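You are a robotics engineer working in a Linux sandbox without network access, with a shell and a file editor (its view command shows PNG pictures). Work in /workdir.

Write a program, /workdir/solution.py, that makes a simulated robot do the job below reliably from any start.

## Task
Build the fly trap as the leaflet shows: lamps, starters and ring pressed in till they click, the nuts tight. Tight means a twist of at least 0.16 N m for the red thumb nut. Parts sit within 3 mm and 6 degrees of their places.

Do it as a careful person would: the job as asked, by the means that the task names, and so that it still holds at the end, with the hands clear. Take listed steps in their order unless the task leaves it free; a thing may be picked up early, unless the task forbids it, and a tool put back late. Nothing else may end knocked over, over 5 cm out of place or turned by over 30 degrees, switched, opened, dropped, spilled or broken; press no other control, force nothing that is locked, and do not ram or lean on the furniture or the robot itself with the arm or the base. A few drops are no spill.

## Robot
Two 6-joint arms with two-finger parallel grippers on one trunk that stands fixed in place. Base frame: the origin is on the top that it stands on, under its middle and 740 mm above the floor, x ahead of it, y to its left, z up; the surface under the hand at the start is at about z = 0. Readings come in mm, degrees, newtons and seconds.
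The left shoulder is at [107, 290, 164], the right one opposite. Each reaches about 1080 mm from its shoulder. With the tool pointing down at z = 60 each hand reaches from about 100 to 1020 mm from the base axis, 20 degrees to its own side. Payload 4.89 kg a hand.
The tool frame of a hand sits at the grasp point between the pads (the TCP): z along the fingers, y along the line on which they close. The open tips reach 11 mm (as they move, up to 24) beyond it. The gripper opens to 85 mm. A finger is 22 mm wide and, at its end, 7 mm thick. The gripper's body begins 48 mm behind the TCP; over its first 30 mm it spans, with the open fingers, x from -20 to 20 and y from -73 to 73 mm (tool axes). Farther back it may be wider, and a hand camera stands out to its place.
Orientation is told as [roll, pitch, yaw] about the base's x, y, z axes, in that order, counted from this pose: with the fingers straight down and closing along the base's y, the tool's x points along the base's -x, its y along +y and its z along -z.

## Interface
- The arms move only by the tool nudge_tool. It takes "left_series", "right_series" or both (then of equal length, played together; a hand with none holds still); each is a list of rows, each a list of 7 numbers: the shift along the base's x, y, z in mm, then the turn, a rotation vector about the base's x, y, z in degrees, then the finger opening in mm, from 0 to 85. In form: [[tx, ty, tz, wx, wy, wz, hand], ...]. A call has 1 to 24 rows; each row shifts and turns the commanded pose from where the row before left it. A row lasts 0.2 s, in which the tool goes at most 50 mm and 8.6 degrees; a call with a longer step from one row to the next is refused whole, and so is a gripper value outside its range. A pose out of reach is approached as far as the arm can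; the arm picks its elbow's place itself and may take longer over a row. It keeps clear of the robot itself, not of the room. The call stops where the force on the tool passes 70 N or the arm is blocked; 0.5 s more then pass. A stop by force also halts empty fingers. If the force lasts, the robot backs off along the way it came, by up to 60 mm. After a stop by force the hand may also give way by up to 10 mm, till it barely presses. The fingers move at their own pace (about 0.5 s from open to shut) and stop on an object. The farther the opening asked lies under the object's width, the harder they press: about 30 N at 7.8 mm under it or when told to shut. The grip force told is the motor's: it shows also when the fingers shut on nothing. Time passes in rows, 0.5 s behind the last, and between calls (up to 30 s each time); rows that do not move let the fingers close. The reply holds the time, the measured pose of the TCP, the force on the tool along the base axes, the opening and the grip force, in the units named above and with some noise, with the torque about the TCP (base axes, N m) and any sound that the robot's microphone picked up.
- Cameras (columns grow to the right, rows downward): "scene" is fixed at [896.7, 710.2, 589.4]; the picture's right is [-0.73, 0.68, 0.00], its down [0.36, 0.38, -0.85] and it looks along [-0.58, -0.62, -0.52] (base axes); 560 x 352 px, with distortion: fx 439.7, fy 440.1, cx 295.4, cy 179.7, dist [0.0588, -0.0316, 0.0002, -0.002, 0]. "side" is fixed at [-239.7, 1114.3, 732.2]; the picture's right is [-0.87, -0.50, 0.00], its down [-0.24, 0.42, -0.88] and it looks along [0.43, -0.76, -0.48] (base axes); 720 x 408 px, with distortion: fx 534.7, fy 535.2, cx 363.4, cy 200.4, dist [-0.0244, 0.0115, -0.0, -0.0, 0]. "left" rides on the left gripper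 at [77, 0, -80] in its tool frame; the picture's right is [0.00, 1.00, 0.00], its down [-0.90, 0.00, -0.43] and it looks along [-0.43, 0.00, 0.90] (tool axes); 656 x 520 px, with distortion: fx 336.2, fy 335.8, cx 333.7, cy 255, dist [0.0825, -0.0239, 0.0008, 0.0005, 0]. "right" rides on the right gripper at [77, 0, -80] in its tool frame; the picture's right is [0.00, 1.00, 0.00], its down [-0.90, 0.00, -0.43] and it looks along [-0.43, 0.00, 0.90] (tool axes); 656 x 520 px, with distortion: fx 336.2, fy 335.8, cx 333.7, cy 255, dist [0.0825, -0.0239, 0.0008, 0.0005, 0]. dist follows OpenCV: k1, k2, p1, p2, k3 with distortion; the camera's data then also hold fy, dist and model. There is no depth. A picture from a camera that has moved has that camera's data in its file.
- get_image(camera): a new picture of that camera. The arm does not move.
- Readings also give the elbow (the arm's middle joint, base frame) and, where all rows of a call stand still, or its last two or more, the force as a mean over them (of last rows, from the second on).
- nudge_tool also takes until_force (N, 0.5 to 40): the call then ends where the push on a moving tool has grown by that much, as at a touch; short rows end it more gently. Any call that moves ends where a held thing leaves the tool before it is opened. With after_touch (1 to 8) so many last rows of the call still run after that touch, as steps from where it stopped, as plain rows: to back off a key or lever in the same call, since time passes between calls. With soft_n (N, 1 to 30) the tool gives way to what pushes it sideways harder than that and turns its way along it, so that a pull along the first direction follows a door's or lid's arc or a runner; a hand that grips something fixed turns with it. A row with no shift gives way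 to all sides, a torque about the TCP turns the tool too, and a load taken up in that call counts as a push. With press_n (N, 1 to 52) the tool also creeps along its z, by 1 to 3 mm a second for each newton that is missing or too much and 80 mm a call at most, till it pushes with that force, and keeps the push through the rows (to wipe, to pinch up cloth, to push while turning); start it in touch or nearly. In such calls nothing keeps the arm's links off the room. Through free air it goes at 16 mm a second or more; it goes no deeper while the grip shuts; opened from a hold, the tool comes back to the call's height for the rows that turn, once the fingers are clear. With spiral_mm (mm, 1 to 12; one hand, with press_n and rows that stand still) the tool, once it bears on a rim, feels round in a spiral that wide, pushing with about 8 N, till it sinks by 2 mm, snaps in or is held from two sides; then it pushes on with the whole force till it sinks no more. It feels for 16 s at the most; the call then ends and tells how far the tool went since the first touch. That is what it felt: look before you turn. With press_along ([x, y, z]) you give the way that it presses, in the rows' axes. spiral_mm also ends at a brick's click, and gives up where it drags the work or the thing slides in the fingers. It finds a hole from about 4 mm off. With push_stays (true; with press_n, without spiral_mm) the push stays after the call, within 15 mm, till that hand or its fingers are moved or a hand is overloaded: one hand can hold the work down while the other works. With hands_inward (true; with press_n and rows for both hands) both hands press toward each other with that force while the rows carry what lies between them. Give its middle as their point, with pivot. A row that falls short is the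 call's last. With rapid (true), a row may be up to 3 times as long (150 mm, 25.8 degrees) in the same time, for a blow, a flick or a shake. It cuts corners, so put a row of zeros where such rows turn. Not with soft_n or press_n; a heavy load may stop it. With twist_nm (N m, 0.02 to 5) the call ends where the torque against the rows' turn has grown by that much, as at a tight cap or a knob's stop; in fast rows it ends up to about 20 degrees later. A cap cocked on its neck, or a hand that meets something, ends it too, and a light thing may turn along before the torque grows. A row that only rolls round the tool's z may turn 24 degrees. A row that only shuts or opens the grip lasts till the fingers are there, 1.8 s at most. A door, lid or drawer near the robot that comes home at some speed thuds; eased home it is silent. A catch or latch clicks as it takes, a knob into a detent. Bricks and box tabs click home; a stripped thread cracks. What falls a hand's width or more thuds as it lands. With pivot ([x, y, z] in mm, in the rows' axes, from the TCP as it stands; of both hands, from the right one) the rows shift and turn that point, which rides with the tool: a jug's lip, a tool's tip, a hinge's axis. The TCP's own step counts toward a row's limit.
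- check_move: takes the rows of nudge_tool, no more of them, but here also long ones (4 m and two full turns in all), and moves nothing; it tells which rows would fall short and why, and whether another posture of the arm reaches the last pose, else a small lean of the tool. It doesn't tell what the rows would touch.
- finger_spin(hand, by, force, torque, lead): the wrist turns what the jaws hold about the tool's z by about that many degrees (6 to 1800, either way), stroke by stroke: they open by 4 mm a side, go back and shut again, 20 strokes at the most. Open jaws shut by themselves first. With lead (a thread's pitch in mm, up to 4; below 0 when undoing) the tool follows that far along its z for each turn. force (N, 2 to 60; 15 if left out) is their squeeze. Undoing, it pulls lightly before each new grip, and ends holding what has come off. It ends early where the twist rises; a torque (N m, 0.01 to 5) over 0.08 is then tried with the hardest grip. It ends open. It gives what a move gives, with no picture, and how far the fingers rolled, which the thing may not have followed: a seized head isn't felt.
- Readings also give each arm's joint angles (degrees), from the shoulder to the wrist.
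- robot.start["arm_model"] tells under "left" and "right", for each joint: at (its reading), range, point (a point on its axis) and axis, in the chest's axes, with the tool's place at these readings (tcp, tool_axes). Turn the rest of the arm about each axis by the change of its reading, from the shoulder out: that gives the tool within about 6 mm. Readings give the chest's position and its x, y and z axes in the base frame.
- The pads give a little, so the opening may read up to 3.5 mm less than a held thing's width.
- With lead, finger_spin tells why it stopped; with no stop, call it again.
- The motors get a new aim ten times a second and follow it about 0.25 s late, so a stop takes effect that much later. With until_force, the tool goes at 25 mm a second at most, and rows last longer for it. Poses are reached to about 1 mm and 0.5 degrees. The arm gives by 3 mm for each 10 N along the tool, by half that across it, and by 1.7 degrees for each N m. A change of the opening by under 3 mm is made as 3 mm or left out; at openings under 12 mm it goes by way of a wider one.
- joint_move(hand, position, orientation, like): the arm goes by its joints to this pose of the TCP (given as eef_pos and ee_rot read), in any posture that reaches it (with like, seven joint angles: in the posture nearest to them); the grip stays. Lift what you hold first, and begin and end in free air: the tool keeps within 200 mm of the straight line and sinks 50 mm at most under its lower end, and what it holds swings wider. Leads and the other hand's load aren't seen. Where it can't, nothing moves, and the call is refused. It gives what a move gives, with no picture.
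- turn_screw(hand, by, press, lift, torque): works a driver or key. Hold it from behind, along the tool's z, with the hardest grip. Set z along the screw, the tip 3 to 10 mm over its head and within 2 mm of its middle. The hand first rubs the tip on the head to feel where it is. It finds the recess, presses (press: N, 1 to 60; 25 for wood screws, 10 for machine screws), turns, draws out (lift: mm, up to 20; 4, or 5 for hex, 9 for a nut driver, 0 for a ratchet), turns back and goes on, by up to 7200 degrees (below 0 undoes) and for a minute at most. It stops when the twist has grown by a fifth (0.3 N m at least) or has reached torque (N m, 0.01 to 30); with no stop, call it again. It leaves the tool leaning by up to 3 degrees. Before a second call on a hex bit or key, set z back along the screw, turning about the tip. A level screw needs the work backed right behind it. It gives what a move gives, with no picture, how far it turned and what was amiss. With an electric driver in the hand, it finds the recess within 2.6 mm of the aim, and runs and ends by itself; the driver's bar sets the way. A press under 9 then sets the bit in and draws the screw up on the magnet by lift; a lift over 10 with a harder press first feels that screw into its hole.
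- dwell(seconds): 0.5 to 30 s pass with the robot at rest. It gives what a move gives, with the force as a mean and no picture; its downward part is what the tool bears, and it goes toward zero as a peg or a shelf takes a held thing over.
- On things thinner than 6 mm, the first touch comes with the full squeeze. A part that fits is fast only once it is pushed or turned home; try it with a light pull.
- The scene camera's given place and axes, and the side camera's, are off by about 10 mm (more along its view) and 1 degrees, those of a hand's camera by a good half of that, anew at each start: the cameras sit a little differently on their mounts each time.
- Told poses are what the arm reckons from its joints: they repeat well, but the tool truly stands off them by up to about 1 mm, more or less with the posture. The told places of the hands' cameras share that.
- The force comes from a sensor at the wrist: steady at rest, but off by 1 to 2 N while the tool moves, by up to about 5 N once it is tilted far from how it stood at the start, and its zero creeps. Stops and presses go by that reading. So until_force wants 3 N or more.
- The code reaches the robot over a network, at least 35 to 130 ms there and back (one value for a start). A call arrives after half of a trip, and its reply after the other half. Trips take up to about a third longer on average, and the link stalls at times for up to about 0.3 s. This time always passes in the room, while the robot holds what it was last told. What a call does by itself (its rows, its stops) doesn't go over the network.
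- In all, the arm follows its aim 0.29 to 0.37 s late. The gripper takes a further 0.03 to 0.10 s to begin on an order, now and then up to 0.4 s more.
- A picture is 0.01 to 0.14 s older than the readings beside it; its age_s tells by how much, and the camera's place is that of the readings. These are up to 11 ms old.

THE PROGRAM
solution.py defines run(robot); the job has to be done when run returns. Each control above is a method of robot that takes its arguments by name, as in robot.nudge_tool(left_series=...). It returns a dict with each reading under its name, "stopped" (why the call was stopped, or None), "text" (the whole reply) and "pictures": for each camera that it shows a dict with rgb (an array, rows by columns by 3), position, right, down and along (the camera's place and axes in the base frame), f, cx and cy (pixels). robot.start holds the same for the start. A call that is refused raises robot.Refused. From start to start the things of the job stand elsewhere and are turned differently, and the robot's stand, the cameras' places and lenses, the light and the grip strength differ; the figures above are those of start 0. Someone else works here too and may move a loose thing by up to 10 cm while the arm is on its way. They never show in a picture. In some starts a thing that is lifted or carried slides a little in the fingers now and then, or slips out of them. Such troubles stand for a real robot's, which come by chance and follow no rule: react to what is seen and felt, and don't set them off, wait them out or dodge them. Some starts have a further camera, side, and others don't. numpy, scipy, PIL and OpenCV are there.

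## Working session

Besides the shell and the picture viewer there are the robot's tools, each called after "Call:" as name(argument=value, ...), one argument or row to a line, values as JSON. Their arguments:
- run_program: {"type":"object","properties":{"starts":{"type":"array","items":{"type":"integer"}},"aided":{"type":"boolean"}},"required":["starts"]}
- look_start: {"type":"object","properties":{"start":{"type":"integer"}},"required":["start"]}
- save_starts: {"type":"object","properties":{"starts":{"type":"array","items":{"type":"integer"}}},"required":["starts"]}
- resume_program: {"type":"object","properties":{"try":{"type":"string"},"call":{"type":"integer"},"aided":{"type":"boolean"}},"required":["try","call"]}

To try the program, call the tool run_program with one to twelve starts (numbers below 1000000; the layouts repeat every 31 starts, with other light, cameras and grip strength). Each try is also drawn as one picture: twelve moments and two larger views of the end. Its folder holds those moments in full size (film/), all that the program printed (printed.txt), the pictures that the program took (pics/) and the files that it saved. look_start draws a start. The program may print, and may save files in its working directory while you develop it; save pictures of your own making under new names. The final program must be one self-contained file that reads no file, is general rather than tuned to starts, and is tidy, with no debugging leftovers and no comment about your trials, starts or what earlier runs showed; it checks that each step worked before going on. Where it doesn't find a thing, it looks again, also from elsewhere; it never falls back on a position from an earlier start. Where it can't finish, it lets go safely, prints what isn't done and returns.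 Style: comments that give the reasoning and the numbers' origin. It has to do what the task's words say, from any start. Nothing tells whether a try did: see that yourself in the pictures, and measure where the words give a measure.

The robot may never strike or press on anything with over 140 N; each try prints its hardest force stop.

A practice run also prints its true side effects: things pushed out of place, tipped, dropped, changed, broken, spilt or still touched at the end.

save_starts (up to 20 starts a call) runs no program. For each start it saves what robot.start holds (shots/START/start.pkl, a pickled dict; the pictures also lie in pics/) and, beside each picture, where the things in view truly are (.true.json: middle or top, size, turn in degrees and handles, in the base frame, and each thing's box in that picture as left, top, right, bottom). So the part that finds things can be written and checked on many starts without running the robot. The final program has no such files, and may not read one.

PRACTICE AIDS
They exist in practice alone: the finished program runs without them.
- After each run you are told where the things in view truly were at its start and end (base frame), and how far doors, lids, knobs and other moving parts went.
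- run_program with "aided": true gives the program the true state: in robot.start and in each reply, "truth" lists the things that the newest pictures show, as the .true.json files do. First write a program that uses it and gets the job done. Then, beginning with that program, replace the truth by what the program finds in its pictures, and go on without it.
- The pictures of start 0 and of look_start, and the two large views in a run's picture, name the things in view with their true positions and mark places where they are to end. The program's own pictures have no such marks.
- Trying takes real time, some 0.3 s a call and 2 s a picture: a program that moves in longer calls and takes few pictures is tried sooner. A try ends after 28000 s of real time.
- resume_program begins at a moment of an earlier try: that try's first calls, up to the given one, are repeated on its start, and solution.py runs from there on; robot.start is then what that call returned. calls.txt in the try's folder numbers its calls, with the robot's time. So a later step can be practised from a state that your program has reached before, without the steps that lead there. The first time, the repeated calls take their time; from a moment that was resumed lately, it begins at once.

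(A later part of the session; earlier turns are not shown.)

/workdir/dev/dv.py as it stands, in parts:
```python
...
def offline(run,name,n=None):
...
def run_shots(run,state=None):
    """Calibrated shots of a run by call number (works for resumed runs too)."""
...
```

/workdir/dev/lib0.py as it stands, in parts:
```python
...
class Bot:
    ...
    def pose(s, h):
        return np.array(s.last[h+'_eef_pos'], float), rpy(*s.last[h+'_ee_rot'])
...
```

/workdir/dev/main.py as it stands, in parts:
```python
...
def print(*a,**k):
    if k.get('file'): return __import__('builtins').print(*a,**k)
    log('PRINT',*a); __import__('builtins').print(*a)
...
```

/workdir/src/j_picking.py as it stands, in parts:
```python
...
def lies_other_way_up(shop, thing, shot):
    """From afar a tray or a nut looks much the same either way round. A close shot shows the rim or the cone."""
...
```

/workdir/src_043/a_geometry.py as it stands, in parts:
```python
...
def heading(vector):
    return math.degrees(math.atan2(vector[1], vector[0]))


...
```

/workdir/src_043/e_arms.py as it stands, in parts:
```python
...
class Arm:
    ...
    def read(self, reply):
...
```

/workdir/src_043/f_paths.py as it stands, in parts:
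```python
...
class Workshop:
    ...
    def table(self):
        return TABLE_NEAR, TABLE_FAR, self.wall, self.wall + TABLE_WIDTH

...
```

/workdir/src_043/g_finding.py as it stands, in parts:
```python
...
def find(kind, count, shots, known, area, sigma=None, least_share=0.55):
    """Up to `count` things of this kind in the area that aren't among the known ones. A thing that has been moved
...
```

```bash
cd /workdir && cat src/h_survey.py src/e_arms.py
```

```text
# ----------------------------------------------------------------------------
# The survey of the table, and the cameras' calibration on the base
# ----------------------------------------------------------------------------
# Large things come first: once they are known, they can't be mistaken for the small ones.
KIT = {"roof": 1, "easel": 1, "panel rack": 1, "post rack": 1, "tray": 1, "lamp": 2, "starter": 2, "nut": 4,
       "block": 1, "ring": 1}
UNCALIBRATED = (20, 20, 15, 1.5, 1.5, 15)    # a mount is off by up to 15 mm and 1 degree


def eye_on(target, azimuth, tilt, distance):
    """A camera pose that looks at the target, toward this heading and `tilt` degrees off straight down."""
    return frame(target) @ turn(z=azimuth) @ turn(y=-tilt) @ DOWN @ turn(z=90) @ shift(z=-distance)


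def view(shop, arm, eye):
    """A shot from this camera pose, or None where the arm can't get there."""
    tool = arm.tool_for_eye(eye)
    if shop.space(arm, other_gives_way=True).gap(Posture.reaching(arm.sign, tool), arm.body(85)) < TRAVEL_GAP:
        return None
    if not arm.held:
        arm.asked = 85.0    # open fingers leave the middle of the picture free
    try:
        shop.travel(arm, tool)
    except NoWay:
        return None
    return arm.look()


def measure_table(shop, shot):
    """The table's left edge stands out against the dark floor; the wall runs along its right edge."""
    ys = np.arange(380, 950, 2.0)
    floor = vote_map([shot], "dark", Boxes(), np.arange(60, 460, 8.0), ys, 0).mean(0)
    edge = np.cumsum(floor).argmin()
    if floor[edge:edge + 30].mean() > 0.3:
        shop.wall = min(shop.wall, ys[edge] - TABLE_WIDTH + 12)
        return True
    return False


def calibrate(shop, arm):
    """Finds how the camera sits on its mount. Seen from all round, the base's many edges only stay in one place
    if the mount is right; the hand's own finger pads tie the camera to the tool."""
    base, deck = shop.base, apply(shop.base.pose, (0, 0, DECK))
    shots, sightings = [], []
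    for aside, azimuth, tilt, distance in (((0, 0), 0, 0, 290), ((40, 0), 0, 38, 290), ((0, 0), -75, 20, 290),
                                           ((0, 90), -20, 10, 330), ((0, -90), 20, 20, 330), ((0, 0), 90, 22, 290)):
        target = deck + [aside[0], arm.sign * aside[1], 0]
        shot = view(shop, arm, eye_on(target, arm.sign * azimuth, tilt, distance))
        if shot is None:
            continue
        seen = inv(shot.eye) @ base.pose
        pivot = apply(seen, (0, 0, DECK))
        fit = Fit([(shot, base.shape, lambda v: moved_about(pivot, v) @ seen, shot.robot.at(inv(shot.eye)))],
                  (20, 20, 20, 2, 2, 2), {0: (24, 1.2), 1: (24, 1.2), 2: (20, 4)})
        if fit.share > 0.75:
            shots.append(shot)
            sightings.append(moved_about(pivot, fit.values) @ seen)
    if len(shots) < 4:
        raise Trouble(f"the {arm.name} camera did not see the base often enough to be calibrated")

    def placed(values):
        return moved_about(deck, (*values[6:9], 0, 0, values[9])) @ level

    def seen_in(shot):
        return lambda values: inv(shot.tool @ MOUNT @ displaced(values[:6])) @ placed(values)

    def misfit(values):
        corners = rectangle(60, 100, DECK)
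        return np.ravel([apply(seen_in(s)(values), corners) - apply(seen, corners) for s, seen in zip(shots, sightings)])

    level = shift(*base.pose[:2, 3]) @ turn(z=heading(base.pose[:3, 0]))
    jobs = [(shot, base.shape, seen_in(shot), shot.robot.at(inv(shot.eye))) for shot in shots]
    jobs += [(shot, pads_shape(shot.opening), lambda v: inv(MOUNT @ displaced(v[:6])), Boxes()) for shot in shots[:2]]
    fit = Fit(jobs, (15, 15, 15, 2, 2, 2, 30, 30, 1.0, 5), start=least_squares(misfit, np.zeros(10)).x)
    if min(fit.shares[:len(shots)]) < 0.7:
        raise Trouble(f"the {arm.name} camera's views of the base disagree")
    arm.camera_fix, base.pose = fit.values[:6], placed(fit.values)
    return shots


def lookouts(shop):
    """Camera poses that between them show the whole table, the most telling first.
    The later ones peer in between the arms' feet, and behind the racks and the base."""
    middle = shop.wall + TABLE_WIDTH / 2
    for arm, x, y, azimuth, tilt in (
            (shop.left, 480, middle + 290, 0, 0), (shop.right, 330, middle - 300, 0, 0),
            (shop.left, 200, 250, -60, 0), (shop.right, 200, -250, 60, 0), (shop.left, 620, middle + 100, 0, 20),
            (shop.right, 130, 250, 90, 25), (shop.left, 130, -250, -90, 25), (shop.left, 480, middle + 500, 0, 0),
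            (shop.left, 380, middle - 450, -70, 25), (shop.right, 420, middle - 420, -30, 15),
            (shop.left, 330, middle + 200, -90, 0), (shop.right, 330, middle, 90, 0)):
        yield arm, eye_on((x, y, 0), azimuth, tilt, 500)


def first_look(shop):
    """Measures the table, finds the base and calibrates both cameras; returns all the shots taken."""
    for arm in shop.arms:
        arm.glide(shift(z=max(5.0, 380 - arm.tool[2, 3])) @ arm.tool, FAST)
    shots = []
    for y in (420, 560, 300):
        shots.append(view(shop, shop.left, eye_on((300, y, 0), 0, 0, 540)))
        if shots[-1] and measure_table(shop, shots[-1]):
            break
    middle = shop.wall + TABLE_WIDTH / 2
    for x, y in ((340, 40), (340, 220), (480, 40), (340, -150)):
        shots.append(view(shop, shop.left, eye_on((x, middle + y, 0), 0, 0, 520)))
        found = shots[-1] and find("base", 1, shots[-1:], [], shop.table(), UNCALIBRATED)
        if found:
            shop.base = found[0]
            break
    else:
        raise Trouble("the base is nowhere to be seen")
    shop.things.append(shop.base)
    shots = [shot for shot in shots if shot] + calibrate(shop, shop.left) + calibrate(shop, shop.right)
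    for shot in shots:
        shot.eye = shot.tool @ MOUNT @ displaced(shot.arm.camera_fix)
    return shots


def survey(shop):
    """Finds everything on the table, taking further views for as long as something is missing."""
    shop.things = []
    shots = first_look(shop)
    missing = dict(KIT)
    for count, (arm, eye) in enumerate(lookouts(shop)):
        shot = view(shop, arm, eye)
        shots += [shot] * bool(shot)
        if count == 0 or not shot:
            continue
        for kind in KIT:
            if missing[kind]:
                found = find(kind, missing[kind], shots, shop.things, shop.table())
                missing[kind] -= len(found)
                for thing in found:
                    (first, _), *load = RACKS.get(kind, [(kind, STANDING)])
                    board = Thing(first, thing.pose)
                    shop.things += [board] + [Thing(part, thing.pose @ pose, board) for part, pose in load]
        if not any(missing.values()):
            break
    if any(missing[kind] for kind in ("easel", *RACKS)):
        raise Trouble("the racks and the leaflet were not all found, so the arms can't be moved safely")
    shop.unseen = Boxes()


def close_look(shop, points, azimuths, tilts, distances, but=(), arms=None):
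    """A shot that shows these points, from the first free one of the viewpoints, or None."""
    points = np.array(points, float)
    target, blinds = points.mean(0), shop.blinds(but).grown(-0.5)
    arms = arms or sorted((arm for arm in shop.arms if not arm.held), key=lambda arm: -arm.sign * target[1])
    ranks = itertools.product(*(enumerate(choices) for choices in (azimuths, tilts, distances)))
    for (_, azimuth), (_, tilt), (_, distance) in sorted(ranks, key=lambda trio: sum(rank for rank, _ in trio)):
        eye = eye_on(target, azimuth, tilt, distance)
        if blinds.hide(eye[:3, 3], points).any(0).mean() < 0.2:
            for arm in arms:
                shot = view(shop, arm, eye)
                if shot and shot.robot.hide(shot.eye[:3, 3], points).any(0).mean() < 0.2:
                    return shot
    return None
# ----------------------------------------------------------------------------
# Moving one arm
# ----------------------------------------------------------------------------
FAST = 46.0             # mm a row, just under the 50 that a row may go
DEGREES_PER_MM = 0.175  # a row of 46 mm may turn by 8 degrees, just under the limit of 8.6
MOST_ROWS = 24
SLIP = 28.0             # mm that a part can slide down the pads and still be held


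class Trouble(Exception):
    """A step did not go as meant. Whoever catches it looks again and tries anew."""


class NoWay(Trouble):
    """An arm can't get to where it should be; nothing was touched."""


class Gone(Trouble):
    """A thing is not where it was thought to be: it was moved, or it slipped out of the fingers."""

    def __init__(self, thing, why):
        super().__init__(f"the {thing.kind} {why}")
        self.thing = thing


class Lost(Exception):
    """Trying again won't help."""


def step_between(start, end):
    """Shift and rotation vector from one pose to another, as a row wants them."""
    return np.r_[end[:3, 3] - start[:3, 3], rotation_between(start, end)]


def stepped(pose, step):
    return frame(pose[:3, 3] + step[:3], turn(*step[3:])[:3, :3] @ pose[:3, :3])


def effort(start, end):
    """Length of a move in mm, where a turn counts as the shift that takes as long."""
    step = step_between(start, end)
    return max(norm(step[:3]), norm(step[3:]) / DEGREES_PER_MM)


def straight(start, end, spacing):
    step = step_between(start, end)
    return [stepped(start, part * step) for part in np.linspace(0, 1, 2 + int(effort(start, end) / spacing))]


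def resampled(poses, pace):
    """Poses at most `pace` apart along a path. Long rows start and end gently, or the lagging arm cuts corners."""
    ends = np.r_[0, np.cumsum([effort(a, b) + 1e-6 for a, b in zip(poses, poses[1:])])]
    for count in itertools.count(math.ceil(ends[-1] / pace)):
        rank = np.minimum(np.arange(count), np.arange(count)[::-1])
        shares = np.minimum(1, (rank + 0.7) / 1.7) if pace > 10 else np.ones(count)
        if shares.sum() * pace >= ends[-1]:
            break
    places = np.interp(np.cumsum(shares) / shares.sum() * ends[-1], ends, np.arange(len(poses)))
    before = np.minimum(places.astype(int), len(poses) - 2)
    return [stepped(poses[k], (place - k) * step_between(poses[k], poses[k + 1])) for k, place in zip(before, places)]


class Arm:
    """One arm with its gripper and camera. `tool` is its measured pose, and `aim` the pose that rows start from."""

    def __init__(self, robot, name, sign):
        self.robot, self.name, self.sign = robot, name, sign
        self.other = None
        self.camera_fix = np.zeros(6)       # how the camera truly sits on its mount
        self.held = self.hold = None        # the thing in the fingers, and how it was taken
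        self.grip = None                    # its pose in the tool frame
        self.sounds = ""
        self.read(robot.start)
        self.aim, self.asked = self.tool, self.opening

    def read(self, reply):
        def told(what):
            return np.array(reply[f"{self.name}_{what}"], float)

        self.tool = frame(told("eef_pos"), Rotation.from_euler("xyz", told("ee_rot"), degrees=True).as_matrix()) @ DOWN
        self.opening = float(np.clip(told("opening"), 0, 85))
        self.force = told("mean force" if f"{self.name}_mean force" in reply else "ft_force")
        self.torque = told("wrist_torque")
        self.posture = Posture(self.sign, np.delete(told("joint angles"), 2))    # the third reading is a dummy
        if self.held:
            self.held.pose = self.tool @ self.grip

    def call(self, control, **arguments):
        try:
            reply = getattr(self.robot, control)(**arguments)
        except self.robot.Refused as refusal:
            raise Trouble(f"{control} was refused: {refusal}") from refusal
        self.read(reply)
        self.other.read(reply)
        self.sounds += reply["text"]
        return reply

    def nudge(self, steps, **options):
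        """Plays these steps; returns why the call was stopped, or None."""
        rows = [[float(value) for value in (*step, self.asked)] for step in steps]
        stopped = self.call("nudge_tool", **{f"{self.name}_series": rows}, **options)["stopped"]
        for step in steps:
            self.aim = stepped(self.aim, step)
        # The joints stick, and scatter the tool by half a millimetre about its aim. Making up for all of that
        # in the next move would double the scatter, so only a part of it is believed.
        lost = stopped or effort(self.aim, self.tool) > 5
        self.aim = stepped(self.aim, (1.0 if lost else 0.3) * step_between(self.aim, self.tool))
        if self.held and (self.opening < 0.3 * self.hold.width or "left the tool" in (stopped or "")):
            thing, self.held = self.held, None
            raise Gone(thing, "slipped out of the fingers")
        return stopped

    def follow(self, legs, pace=FAST, **options):
        """Runs along paths of poses, with a short rest between them; returns why it was stopped, or None."""
        steps = []
        for leg in legs:
            poses = [leg[0]] + resampled(leg, pace)
            steps += [np.zeros(6)] * bool(steps) + [step_between(a, b) for a, b in zip(poses, poses[1:])]
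        for part in np.array_split(steps, math.ceil(len(steps) / MOST_ROWS)):
            stopped = self.nudge(part, **options)
            if stopped:
                return stopped
        return None

    def glide(self, goal, pace=20.0):
        """Goes straight through free air."""
        stopped = self.follow([[self.aim, goal]], pace)
        if stopped or effort(self.tool, goal) > 10:
            raise Trouble(f"the {self.name} arm did not arrive ({stopped or 'out of reach'})")

    def objection(self, poses):
        """Why the robot would fall short on its way through these poses, or "" if it wouldn't."""
        if not self.held and abs(self.opening - self.asked) > 5:    # it reckons with the fingers as they stand
            self.open_to(self.asked)
        poses = [self.aim] + poses
        rows = [[float(value) for value in (*step_between(a, b), self.asked)] for a, b in zip(poses, poses[1:])]
        try:
            text = self.robot.check_move(**{f"{self.name}_series": rows})["text"]
        except self.robot.Refused as refusal:
            return str(refusal)
        return text if "fall short" in text else ""

    def feel(self, goal, force, pace):
        """Goes straight until the push has grown by `force`; tells whether it did."""
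        return bool(self.follow([[self.aim, goal]], pace, until_force=force))

    def open_to(self, opening):
        self.asked = float(np.clip(opening, 0, 85))
        self.nudge([np.zeros(6)])

    def body(self, opening=None):
        """The hand and what it holds, in the tool frame."""
        opening = self.opening if opening is None else opening
        boxes = finger_boxes(opening) + hand_boxes(opening)
        return boxes + self.held.shape.boxes.at(self.grip) if self.held else boxes

    def travelling_body(self):
        """Empty fingers go to the opening asked within a move's first rows. A load may slide down unnoticed."""
        if self.held:
            return self.body() + self.held.shape.boxes.at(shift(z=SLIP - 8) @ self.grip)
        return self.body(self.asked)

    def look(self):
        self.nudge(np.zeros((2, 6)))    # after a move the arm creeps on for most of a second
        picture = self.robot.get_image(camera=self.name)["pictures"][self.name]
        # The camera's told axes are steadier than the tool's angles, which come rounded to 0.1 degree.
        axes = Rotation.from_matrix(np.column_stack([picture[key] for key in ("right", "down", "along")]))
        tool = frame(self.tool[:3, 3], axes.as_matrix() @ MOUNT[:3, :3].T)
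        shot = Shot(picture, tool @ MOUNT @ displaced(self.camera_fix), tool, self.opening)
        shot.arm = self
        # What the robot itself hides; the camera's own box is the hand's last.
        shot.robot = (self.posture.boxes()[:5] + self.other.posture.boxes()
                      + (finger_boxes(self.opening) + hand_boxes(self.opening)[:-1]).at(tool)
                      + (finger_boxes(self.other.opening) + hand_boxes(self.other.opening)).at(self.other.tool))
        return shot

    def tool_for_eye(self, eye):
        return eye @ inv(MOUNT @ displaced(self.camera_fix))
```

```bash
cd /workdir && grep -v "fit_\|STATE\|stop on\|heard\|twist" runs/038_start66/log.txt | head -40; echo ------; grep -v "fit_\|STATE\|stop on\|heard\|twist" runs/043_start73/log.txt | head -30; ls runs | tail -40; ls tmp | head -100
```

```text
[96 115s c0] SEAT 0 tray build_in real 110
[100 118s c1] build_in:2435 / take:2396 / move_aside:2297 / pick_to_carry:2174 / wrapper:2632 / pick:1701
[100 118s c1] PRINT tray: the tray lies the other way up
[108 155s c20]   pushed tray [206.45 -76.92   9.34]
[113 160s c20]   found tray [200.38 -48.21   8.84] [-0.03  0.   -1.  ]
[113 160s c20] build_in:2435 / take:2397
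[113 160s c20] PRINT tray: the tray had to be moved first
[124 187s c33]   picked left 14.0 cost 0.0 F [-0.4  0.1 -0.9]
[130 200s c33]   set down left [179.3 -61.   77.8]
[130 200s c33] build_in:2435 / take:2397
[130 200s c33] PRINT tray: the tray had to be moved first
[138 213s c35]   picked left 14.0 cost 3.2 F [ 1.8 -0.9 -1.2]
[145 229s c35]   set down left [338.2 654.   88.3]
[145 229s c35] build_in:2439
[145 229s c35] PRINT tray: the tray lay on its head and has been tipped over
[150 235s c35]   found tray [307.34 594.37   9.97] [0. 0. 1.]
[159 247s c35]   picked left 14.0 cost 0.0 F [-0.1  0.7  0. ]
[164 262s c36]   hover left watched True [-120.14    0.13   45.73   -0.3    -0.09    0.01]
[183 293s c43]   seat out 0.9
[183 293s c43] SEAT 1 lamp build_in real 368
[183 293s c43] PRINT Stopped dev stop
[187 302s c43] END real 374
------
[70 76s c15] wall -688.0 base [375.39 -50.87   0.05] -0.054528030247872374
[70 76s c15]    roof [ 435. -297.   12.]
[70 76s c15]    easel [ 647. -323.  130.]
[70 76s c15]    panel board [477. 225.  11.]
[70 76s c15]    post board [330. 219.   9.]
[70 76s c15]    tray [ 416. -552.    9.]
[70 76s c15]    lamp [197.  12.   8.]
[70 76s c15]    lamp [395. 410.   8.]
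[70 76s c15]    starter [155. 370.  11.]
[70 76s c15]    starter [ 56. 165.  10.]
[70 76s c15]    nut [ 177. -410.    7.]
[70 76s c15]    nut [ 231. -305.    7.]
[70 76s c15]    nut [ 181. -144.    7.]
[70 76s c15]    nut [ 189. -531.    7.]
[70 76s c15]    block [254. 294.  10.]
[70 76s c15]    ring [218. 180.   7.]
[70 76s c15] SEAT 0 tray build_in real 136
[79 100s c16]   picked right 27.3 cost 0.0 F [-0.5  0.4 -0.2]
[86 114s c16]   set down right [204.   96.1  87.9]
[92 144s c37] build_in:2442 / take:2403 / move_aside:2304 / pick_to_carry:2181 / wrapper:2639 / pick:1708
[92 144s c37] PRINT tray: the tray lies the other way up
[101 155s c37] build_in:2442 / take:2394 / wrapper:2639 / pick:1716 / grasp:1685
[101 155s c37] PRINT tray: the fingers did not close on the tray
[105 158s c37] build_in:2442 / take:2394 / wrapper:2639 / pick:1710
[105 158s c37] PRINT tray: the tray is not where it was
[110 164s c38]   found tray [ 424.81 -480.38    8.84] [-0.03  0.   -1.  ]
[115 194s c60] build_in:2442 / take:2403 / move_aside:2304 / pick_to_carry:2181 / wrapper:2639 / pick:1708
[115 194s c60] PRINT tray: the tray lies the other way up
[123 203s c60]   picked right 13.9 cost 0.8 F [-0.1 -0.2 -0.5]
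[128 217s c60]   hover right watched True [-120.39   -0.41   45.02   -0.1     0.12    0.24]
030_start35
030_start36
030_start37
030_start39
030_start42
031_start15
032_start15
033_start15
034_start15
035_start15
036_start15
037_start43
037_start44
037_start45
037_start46
037_start62
037_start63
037_start64
037_start65
037_start66
037_start67
037_start68
037_start69
038_start66
039_start46
040_start46
041_start46
042_start46
043_start16
043_start17
043_start18
043_start19
043_start20
043_start70
043_start71
043_start72
043_start73
043_start74
043_start75
043_start76
a.jpg
a.png
b.png
b_edges.bak
c1.py
c2.py
d1.py
d1.txt
d2.txt
dA.txt
dB.txt
da.txt
e.py
e1.py
e2.py
e3.py
e4.py
e5.py
e6.py
e7.py
err.py
f0.txt
f1.txt
front.py
h.py
h1.pkl
h2.pkl
j.pkl
leaf0.png
leaf1.png
leaf2.png
load.txt
m.png
m1.png
m2.png
m3.png
n1.py
n2.py
nut1.py
o.jpg
o.png
p1.pkl
p1.py
p2.pkl
p2.py
pnp.pkl
prof
q.py
q10.py
q11.py
q12.py
q13.py
q14.py
q2.py
q20.py
q3.py
q4.py
q5.py
q6.py
q7.py
q8.py
q9.py
r1.txt
r2.txt
ra.txt
rand1.txt
rod.py
rp1.txt
rp2.txt
scenes_a.png
scenes_b.png
self.png
self1.py
self2.py
self3.py
self4.py
selfS.pkl
seq.py
single1.txt
slips.py
summ.py
t.py
t11.py
t2.py
t_single.py
top.png
```

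```bash
cd /workdir && cp -r src src_043b 2>/dev/null; cat > tmp/t20.py <<'EOF'
exec(open('dev/dv.py').read())
for run in ('038_start66','043_start73','037_start66'):
    S=run_shots(run)
    print(run,S.numbers[:30])
    states=sorted(glob.glob(f'runs/{run}/state_*.pkl'))[:1]
    shop=offline(run,os.path.basename(states[0])[6:-4])
    known=[t for t in shop.things if t.kind!='tray']
    full=list(LOOKS)
    for n in S.numbers[:32]:
        if n>150: break
        try: s=S[n]
        except Exception as e: print(n,'err',e); continue
        res=[]
        for looks in (full,[l for l in full if not (l[0]=='tray' and l[1] is not STANDING)]):
            LOOKS[:]=looks
            f=find('tray',1,[s],known,shop.table())
            if f:
                t=f[0]; p=t.pose.copy()
                fl=lies_other_way_up(shop,t,s)
                res.append(f'{p[:3,3].round(0)} up {p[2,2]:.0f} head {heading(p[:3,0]):.0f} flip {fl}')
            else: res.append(None)
        LOOKS[:]=full
        if any(res): print(n,s.eye[2,3].round(),res)
EOF
timeout 560 python tmp/t20.py
```

```text
038_start66 [100, 113, 120, 134, 150, 155, 166, 168, 171, 173, 181, 183]
100 169.0 ['[159. -16.  19.] up -1 head -3 flip False', None]
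113 435.0 ['[214. -47.  18.] up -1 head 5 flip False', None]
120 169.0 ['[214. -47.  19.] up -1 head 4 flip False', '[213. -47.   0.] up 1 head 4 flip True']
134 96.0 ['[ 208. -104.   19.] up -1 head -56 flip False', None]
150 434.0 ['[302. 583.  -0.] up 1 head -116 flip False', '[302. 583.  -0.] up 1 head -116 flip False']
043_start73 [6, 12, 16, 20, 24, 28, 32, 36, 42, 46, 50, 54, 58, 62, 66, 70, 75, 92, 96, 105, 110, 115, 119, 130, 132, 135, 137, 155, 157, 164]
70 500.0 ['[ 403. -547.   18.] up -1 head 160 flip False', '[ 404. -546.   -0.] up 1 head 160 flip True']
92 162.0 ['[ 404. -545.    0.] up 1 head 160 flip False', '[ 404. -545.    0.] up 1 head 160 flip False']
96 165.0 ['[ 404. -545.    1.] up 1 head 160 flip False', '[ 404. -545.    1.] up 1 head 160 flip False']
105 166.0 ['[ 415. -473.   -0.] up 1 head -36 flip False', '[ 415. -473.   -0.] up 1 head -36 flip False']
110 435.0 ['[ 414. -472.   18.] up -1 head 143 flip True', '[ 414. -474.   -0.] up 1 head 144 flip False']
115 162.0 ['[ 415. -474.    1.] up 1 head 144 flip False', '[ 415. -474.    1.] up 1 head 144 flip False']
119 176.0 ['[ 415. -473.    0.] up 1 head 144 flip False', '[ 415. -473.    0.] up 1 head 144 flip False']
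037_start66 [6, 10, 16, 20, 24, 28, 32, 36, 42, 46, 50, 54, 58, 62, 66, 70, 75, 88, 93, 103, 112, 121, 130, 137, 146, 153, 160, 169, 176]
6 537.0 ['[164.  97.  18.] up -1 head 128 flip False', '[164.  97.  -0.] up 1 head 127 flip False']
10 518.0 ['[165.  97.  -0.] up 1 head 127 flip True', '[165.  97.  -0.] up 1 head 127 flip True']
16 335.0 ['[165.  98.  -0.] up 1 head 127 flip False', '[165.  98.  -0.] up 1 head 127 flip False']
24 318.0 ['[165.  97.  -0.] up 1 head 127 flip False', '[165.  97.  -0.] up 1 head 127 flip False']
28 370.0 ['[164.  98.  18.] up -1 head 128 flip False', '[165.  97.   0.] up 1 head 127 flip False']
32 356.0 ['[165.  98.  -0.] up 1 head 127 flip False', '[165.  98.  -0.] up 1 head 127 flip False']
36 315.0 ['[165.  98.  -0.] up 1 head 127 flip False', '[165.  98.  -0.] up 1 head 127 flip False']
42 340.0 ['[165.  98.  -0.] up 1 head 127 flip True', '[165.  98.  -0.] up 1 head 127 flip True']
50 321.0 ['[164.  98.   0.] up 1 head 127 flip False', '[164.  98.   0.] up 1 head 127 flip False']
54 374.0 ['[165.  98.  -0.] up 1 head 127 flip False', '[165.  98.  -0.] up 1 head 127 flip False']
58 359.0 ['[165.  98.  -0.] up 1 head 127 flip True', '[165.  98.  -0.] up 1 head 127 flip True']
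62 316.0 ['[165.  98.  -0.] up 1 head 127 flip False', '[165.  98.  -0.] up 1 head 127 flip False']
66 500.0 ['[165.  97.  -0.] up 1 head 127 flip False', '[165.  97.  -0.] up 1 head 127 flip False']
70 500.0 ['[164.  99.  18.] up -1 head 127 flip False', '[165.  98.  -0.] up 1 head 127 flip False']
75 170.0 ['[164.  99.   0.] up 1 head 127 flip False', '[164.  99.   0.] up 1 head 127 flip False']
88 434.0 ['[159. -18.  18.] up -1 head -3 flip False', None]
93 168.0 ['[159. -17.  19.] up -1 head -3 flip False', None]
103 173.0 ['[158. -15.  19.] up -1 head -2 flip False', None]
112 169.0 ['[158. -16.  19.] up -1 head -2 flip False', None]
121 172.0 ['[158. -16.  19.] up -1 head -3 flip False', None]
130 182.0 ['[159. -16.  19.] up -1 head -3 flip False', None]
137 182.0 ['[159. -16.  19.] up -1 head -2 flip False', None]
146 172.0 ['[158. -15.  19.] up -1 head -3 flip False', None]
```

```bash
cd /workdir && grep -v "fit_\|STATE\|stop on\|heard\|twist" runs/043_start17/log.txt | sed -n 1,90p | cut -c1-170; cat dev/dry.py; cat dev/rand.py; cat dev/dryall.py
```

```text
[70 71s c16] wall -594.0 base [375.2   49.7    1.29] -0.07351651339014727
[70 71s c16]    roof [ 466. -226.   12.]
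[70 71s c16]    easel [ 646. -223.  130.]
[70 71s c16]    panel board [475. 355.  11.]
[70 71s c16]    post board [335. 320.   9.]
[70 71s c16]    tray [199.  11.  10.]
[70 71s c16]    lamp [233. 493.   8.]
[70 71s c16]    lamp [ 98. 123.   8.]
[70 71s c16]    starter [553.  95.  10.]
[70 71s c16]    starter [251. 132.  10.]
[70 71s c16]    nut [ 313. -128.    8.]
[70 71s c16]    nut [ 297. -389.    7.]
[70 71s c16]    nut [ 281. -226.    8.]
[70 71s c16]    nut [ 238. -298.    7.]
[70 71s c16]    block [255. 395.  10.]
[70 71s c16]    ring [180. 474.   7.]
[70 71s c16] SEAT 0 tray build_in real 119
[79 94s c16]   picked right 13.9 cost 0.0 F [-0.3  0.8 -1.1]
[84 104s c16]   hover right watched True [-119.43   -0.59   45.32   -0.1     0.1    -0.13]
[103 138s c26]   seat out 1.1
[103 138s c26] SEAT 0 tray put_back real 220
[103 138s c26] SEAT 1 lamp build_in real 220
[114 152s c27]   picked right 27.3 cost 1.0 F [-0.3  0.9 -0.3]
[129 178s c28]   handed to left 11.5
[135 193s c29]   hover left watched True [-8.06 26.19 82.75 -0.27 -0.07  0.05]
[154 216s c32]   seat out 1.2
[154 216s c32] SEAT 2 lamp build_in real 352
[162 243s c38]   pushed lamp [291.89 551.49   8.28]
[167 248s c38]   found lamp [233.06 493.48   8.28] [-1.   -0.   -0.05]
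[167 248s c38] build_in:2442 / take:2404
[167 248s c38] PRINT lamp: the lamp had to be moved first
[174 271s c45]   pushed lamp [292.09 551.79   8.28]
[179 275s c46]   found lamp [232.9  493.33   8.29] [-1.   -0.   -0.05]
[179 275s c46] build_in:2442 / take:2404
[179 275s c46] PRINT lamp: the lamp had to be moved first
[186 298s c53]   pushed lamp [291.49 551.69   8.29]
[193 309s c53]   found lamp [232.86 493.62   8.29] [-1.   -0.   -0.05]
[193 309s c53] build_in:2442 / take:2404
[193 309s c53] PRINT lamp: the lamp had to be moved first
[200 334s c60]   pushed lamp [291.19 551.59   8.29]
[205 339s c60]   found lamp [233.01 493.13   8.28] [-1.   -0.   -0.05]
[205 339s c60] build_in:2442 / take:2404
[205 339s c60] PRINT lamp: the lamp had to be moved first
[212 362s c67]   pushed lamp [290.89 551.99   8.28]
[217 366s c67]   found lamp [232.87 493.15   8.28] [-1.   -0.   -0.05]
[217 366s c67] build_in:2442 / take:2404
[217 366s c67] PRINT lamp: the lamp had to be moved first
[224 389s c75]   pushed lamp [291.09 550.99   8.28]
[229 396s c75]   found lamp [232.78 493.54   8.29] [-1.   -0.   -0.05]
[229 396s c75] build_in:2442 / take:2404
[229 396s c75] PRINT lamp: the lamp had to be moved first
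[236 420s c81]   pushed lamp [290.79 551.89   8.29]
[241 424s c81]   found lamp [232.95 492.9    8.28] [-1.   -0.   -0.05]
[241 424s c81] build_in:2442 / take:2404
[241 424s c81] PRINT lamp: the lamp had to be moved first
[248 442s c86]   pushed lamp [274.81 469.31   8.28]
[253 447s c86]   found lamp [267.17 468.38   8.28] [-1.    0.   -0.05]
[253 447s c86] build_in:2442 / take:2404
[253 447s c86] PRINT lamp: the lamp had to be moved first
[264 466s c87]   picked right 36.0 cost 1.0 F [ 0.6  0.6 -1.3]
[281 497s c94]   handed to left 12.1
[286 507s c94]   hover left watched True [ -7.98 -26.8   83.37  -0.35   0.22   0.21]
[306 533s c97]   seat out 1.3
[306 533s c97] SEAT 3 starter build_in real 830
[321 560s c99]   picked left 21.1 cost 0.0 F [-0.5  0.3 -0.9]
[337 582s c100]   handed to right 21.1
[345 600s c100]   hover right watched True [-8.26 64.94 82.65 -0.15 -0.12  0.25]
[363 621s c101]   seat out -0.0
[363 621s c101] SEAT 4 starter build_in real 958
[380 651s c102]   picked right 21.1 cost 0.0 F [ 0.6  1.2 -0.7]
[394 671s c103]   handed to left 21.1
[403 692s c104]   hover left watched True [ -7.13 -65.63  82.72   0.02  -0.11  -0.45]
[421 713s c105]   seat out -0.0
[421 713s c105] SEAT 5 card build_in real 1081
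[431 730s c106]   picked left 2.8 cost 0.0 F [-0.4  0.1 -0.5]
[436 747s c107]   hover left watched True [27.64 -0.41 83.11 -0.16 -0.06  0.31]
[454 768s c110]   seat out -0.3
[454 768s c110] SEAT 6 post build_in real 1153
[465 787s c111]   picked right 20.1 cost 0.0 F [ 0.3  0.4 -1.2]
[470 796s c111]   hover right watched True [ 53.5   92.92 208.47  -0.15  -0.04  -0.08]
[490 825s c114]   seat out 0.2
[490 825s c114] SEAT 7 post build_in real 1231
[499 839s c114]   picked left 20.1 cost 0.0 F [-0.7  0.3 -1.1]
[506 852s c114]   hover left watched True [ 53.28 -92.91 208.83   0.14  -0.2   89.74]
[526 879s c117]   seat out 0.6
[526 879s c117] SEAT 8 post build_in real 1318
[534 893s c117]   picked left 20.1 cost 0.0 F [-0.4  0.4 -0.8]
[538 899s c117]   hover left watched True [-52.53  92.86 208.27   0.12  -0.14 -89.99]
[558 928s c121]   seat out 0.6
[558 928s c121] SEAT 9 post build_in real 1398
"""Planner-only dry run: python dev/dry.py RUN STATE [first seat] ; vision is stubbed, the robot is kinematic."""
exec(open('/workdir/dev/dv.py').read())
import time,traceback,types
_print=print; V=False; NOTES=[]
def print(*a): NOTES.append(' '.join(map(str,a))); V and _print(*a)
class Fit:
    def __init__(s,jobs,sigma,sweep=None,start=None): s.values=np.zeros(len(sigma)); s.share=0.95; s.count=100; s.evidence=50
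def _look(self):
    s=types.SimpleNamespace(eye=self.tool@MOUNT,tool=self.tool,opening=self.opening)
    s.robot=(self.posture.boxes()[:5]+self.other.posture.boxes()+(finger_boxes(self.opening)+hand_boxes(self.opening)[:-1]).at(self.tool)+empty_hand(self.other.opening).at(self.other.tool))
    s.project=lambda p:p[:,:2]; s.colours=lambda p:np.ones((1,p.shape[1],3))*np.where(np.arange(p.shape[1])%10==0,2,1)[None,:,None]**np.array([LABEL(),0,0])
    return s
Arm.look=_look
RNG=np.random.default_rng(0)
def LABEL(): return int(RNG.integers(2))
_grasp=grasp
def grasp(arm,thing,hold):
    setattr(arm.robot,arm.name+'_width',hold.width); _grasp(arm,thing,hold)
_drag=slide_out
def slide_out(shop,thing,r):
    m=thing.middle(); shop.left.robot.left_width=shop.left.robot.right_width=0; _drag(shop,thing,r); print('pushed',thing.kind,m.round(),thing.middle().round())
def advance(shop,arm,seat,to,force,pace):
    out=still_out(shop,arm,seat); stop=0 if force>20 else seat.bears
    if force>20: arm.sounds+='snap'
    if out>max(to,stop)+0.01: arm.follow([[arm.aim,frame(shop.base.pose[:3,:3]@seat.away*(max(to,stop)-out))@arm.aim]],8)
    return to<stop
def find_again(shop,thing): pass
Fake.finger_spin=lambda s,**k: dict(s.start,**{'stopped':'twist','fingers rolled':0})
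_set=set_down
def set_down(shop,arm,spots):
    t=arm.held; r=t.rested; _set(shop,arm,spots); print('moved',t.kind,'from',r[:2,3].round(),'to',t.pose[:2,3].round())
_nudge=Arm.nudge; WORST=[]
def _n2(self,steps,**o):
    r=_nudge(self,steps,**o)
    if Posture.reaching(self.sign,self.tool) is None: print('UNREACHABLE',self.name,self.tool[:3,3],[f.name for f in traceback.extract_stack()[-6:-1]])
    return r
Arm.nudge=_n2
def dry(shop,first=0,last=99):
    NOTES.clear(); t0=time.time(); k=first
    for a in shop.arms: setattr(a.robot,a.name+'_width',a.hold.width if a.held else 0)
    try:
        homes=[(b,b.pose) for b in loose(shop,'block')]
        for k,seat in list(enumerate(SEATS))[first:last]:
            t=time.time(); insist(shop,seat,build_in,seat)
            for b,h in homes*(k==0): insist(shop,seat,put_back,b,h)
            if time.time()-t>15: print(f'slow {k} {seat.kind} {time.time()-t:.0f}s')
            V and _print(k,seat.kind,round(time.time()-t,1))
        clear_hands(shop); ok=True
    except (Trouble,Lost) as t: print('STOP',k,t); ok=False
    return ok,round(time.time()-t0),shop.left.robot.rows//5,list(NOTES)
if __name__=='__main__':
    V=True
    _print(dry(offline(sys.argv[1],sys.argv[2]),*map(int,sys.argv[3:])))
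"""random-layout planner test: python dev/rand.py seed0 seed1"""
exec(open('/workdir/dev/dry.py').read().split("if __name__")[0])
STATES=[r.split('/')[-2] for r in sorted(glob.glob('/workdir/runs/024*/state_before0.pkl'))]
def layout(seed):
    g=np.random.default_rng(seed); shop=offline(STATES[seed%len(STATES)],'before0')
    small=[t for k in ('tray','lamp','starter','nut','ring') for t in loose(shop,k)]
    for t in small: shop.things.remove(t)
    cols=np.vstack([a.posture.balls(0,1) for a in shop.arms]); by=shop.base.pose[1,3]
    for t in small:
        side=-1 if t.kind in('tray','nut') else 1
        while True:
            x=g.normal(230,130) if g.random()<0.75 else g.uniform(20,680); y=by+side*g.normal(280,170)
            m=t.middle(); pose=shift(x,y)@turn(z=g.uniform(0,360))@shift(-m[0],-m[1])@t.pose; b=t.shape.boxes.at(pose)
            if 10<x<690 and not (abs(y)>400 and x<160) and b.gap(sum((o.boxes() for o in shop.things[1:]),MAST),19)>15 and b.gap_to_balls(cols)>15 and shop.wall+60<y<shop.wall+1240 and b.gap(sum((o.boxes() for o in shop.things),MAST),9)>1 and b.gap_to_balls(cols)>4: break
        t.pose=t.rested=pose; shop.things.append(t)
    return shop
_lu=label_up
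def label_up(shop,t):
    global LABEL
    want=not hasattr(t,'seen'); n=[0]; t.seen=1; keep=t.pose
    _lu(shop,t); t.pose=keep if not want else t.pose
if __name__=='__main__':
    for seed in range(int(sys.argv[1]),int(sys.argv[2])):
        try:
            r=dry(layout(seed)); _print(seed,r[:3],[n for n in r[3] if not n.startswith('moved') and 'moved first' not in n],sum('moved first' in n for n in r[3]),flush=True)
        except Exception: _print(seed,traceback.format_exc()[-600:],flush=True)
exec(open('/workdir/dev/dry.py').read().split("if __name__")[0])
for a in sys.argv[1:]:
    try: _print(a,dry(offline(a,'before0')),flush=True)
    except Exception: _print(a,traceback.format_exc()[-600:],flush=True)
```

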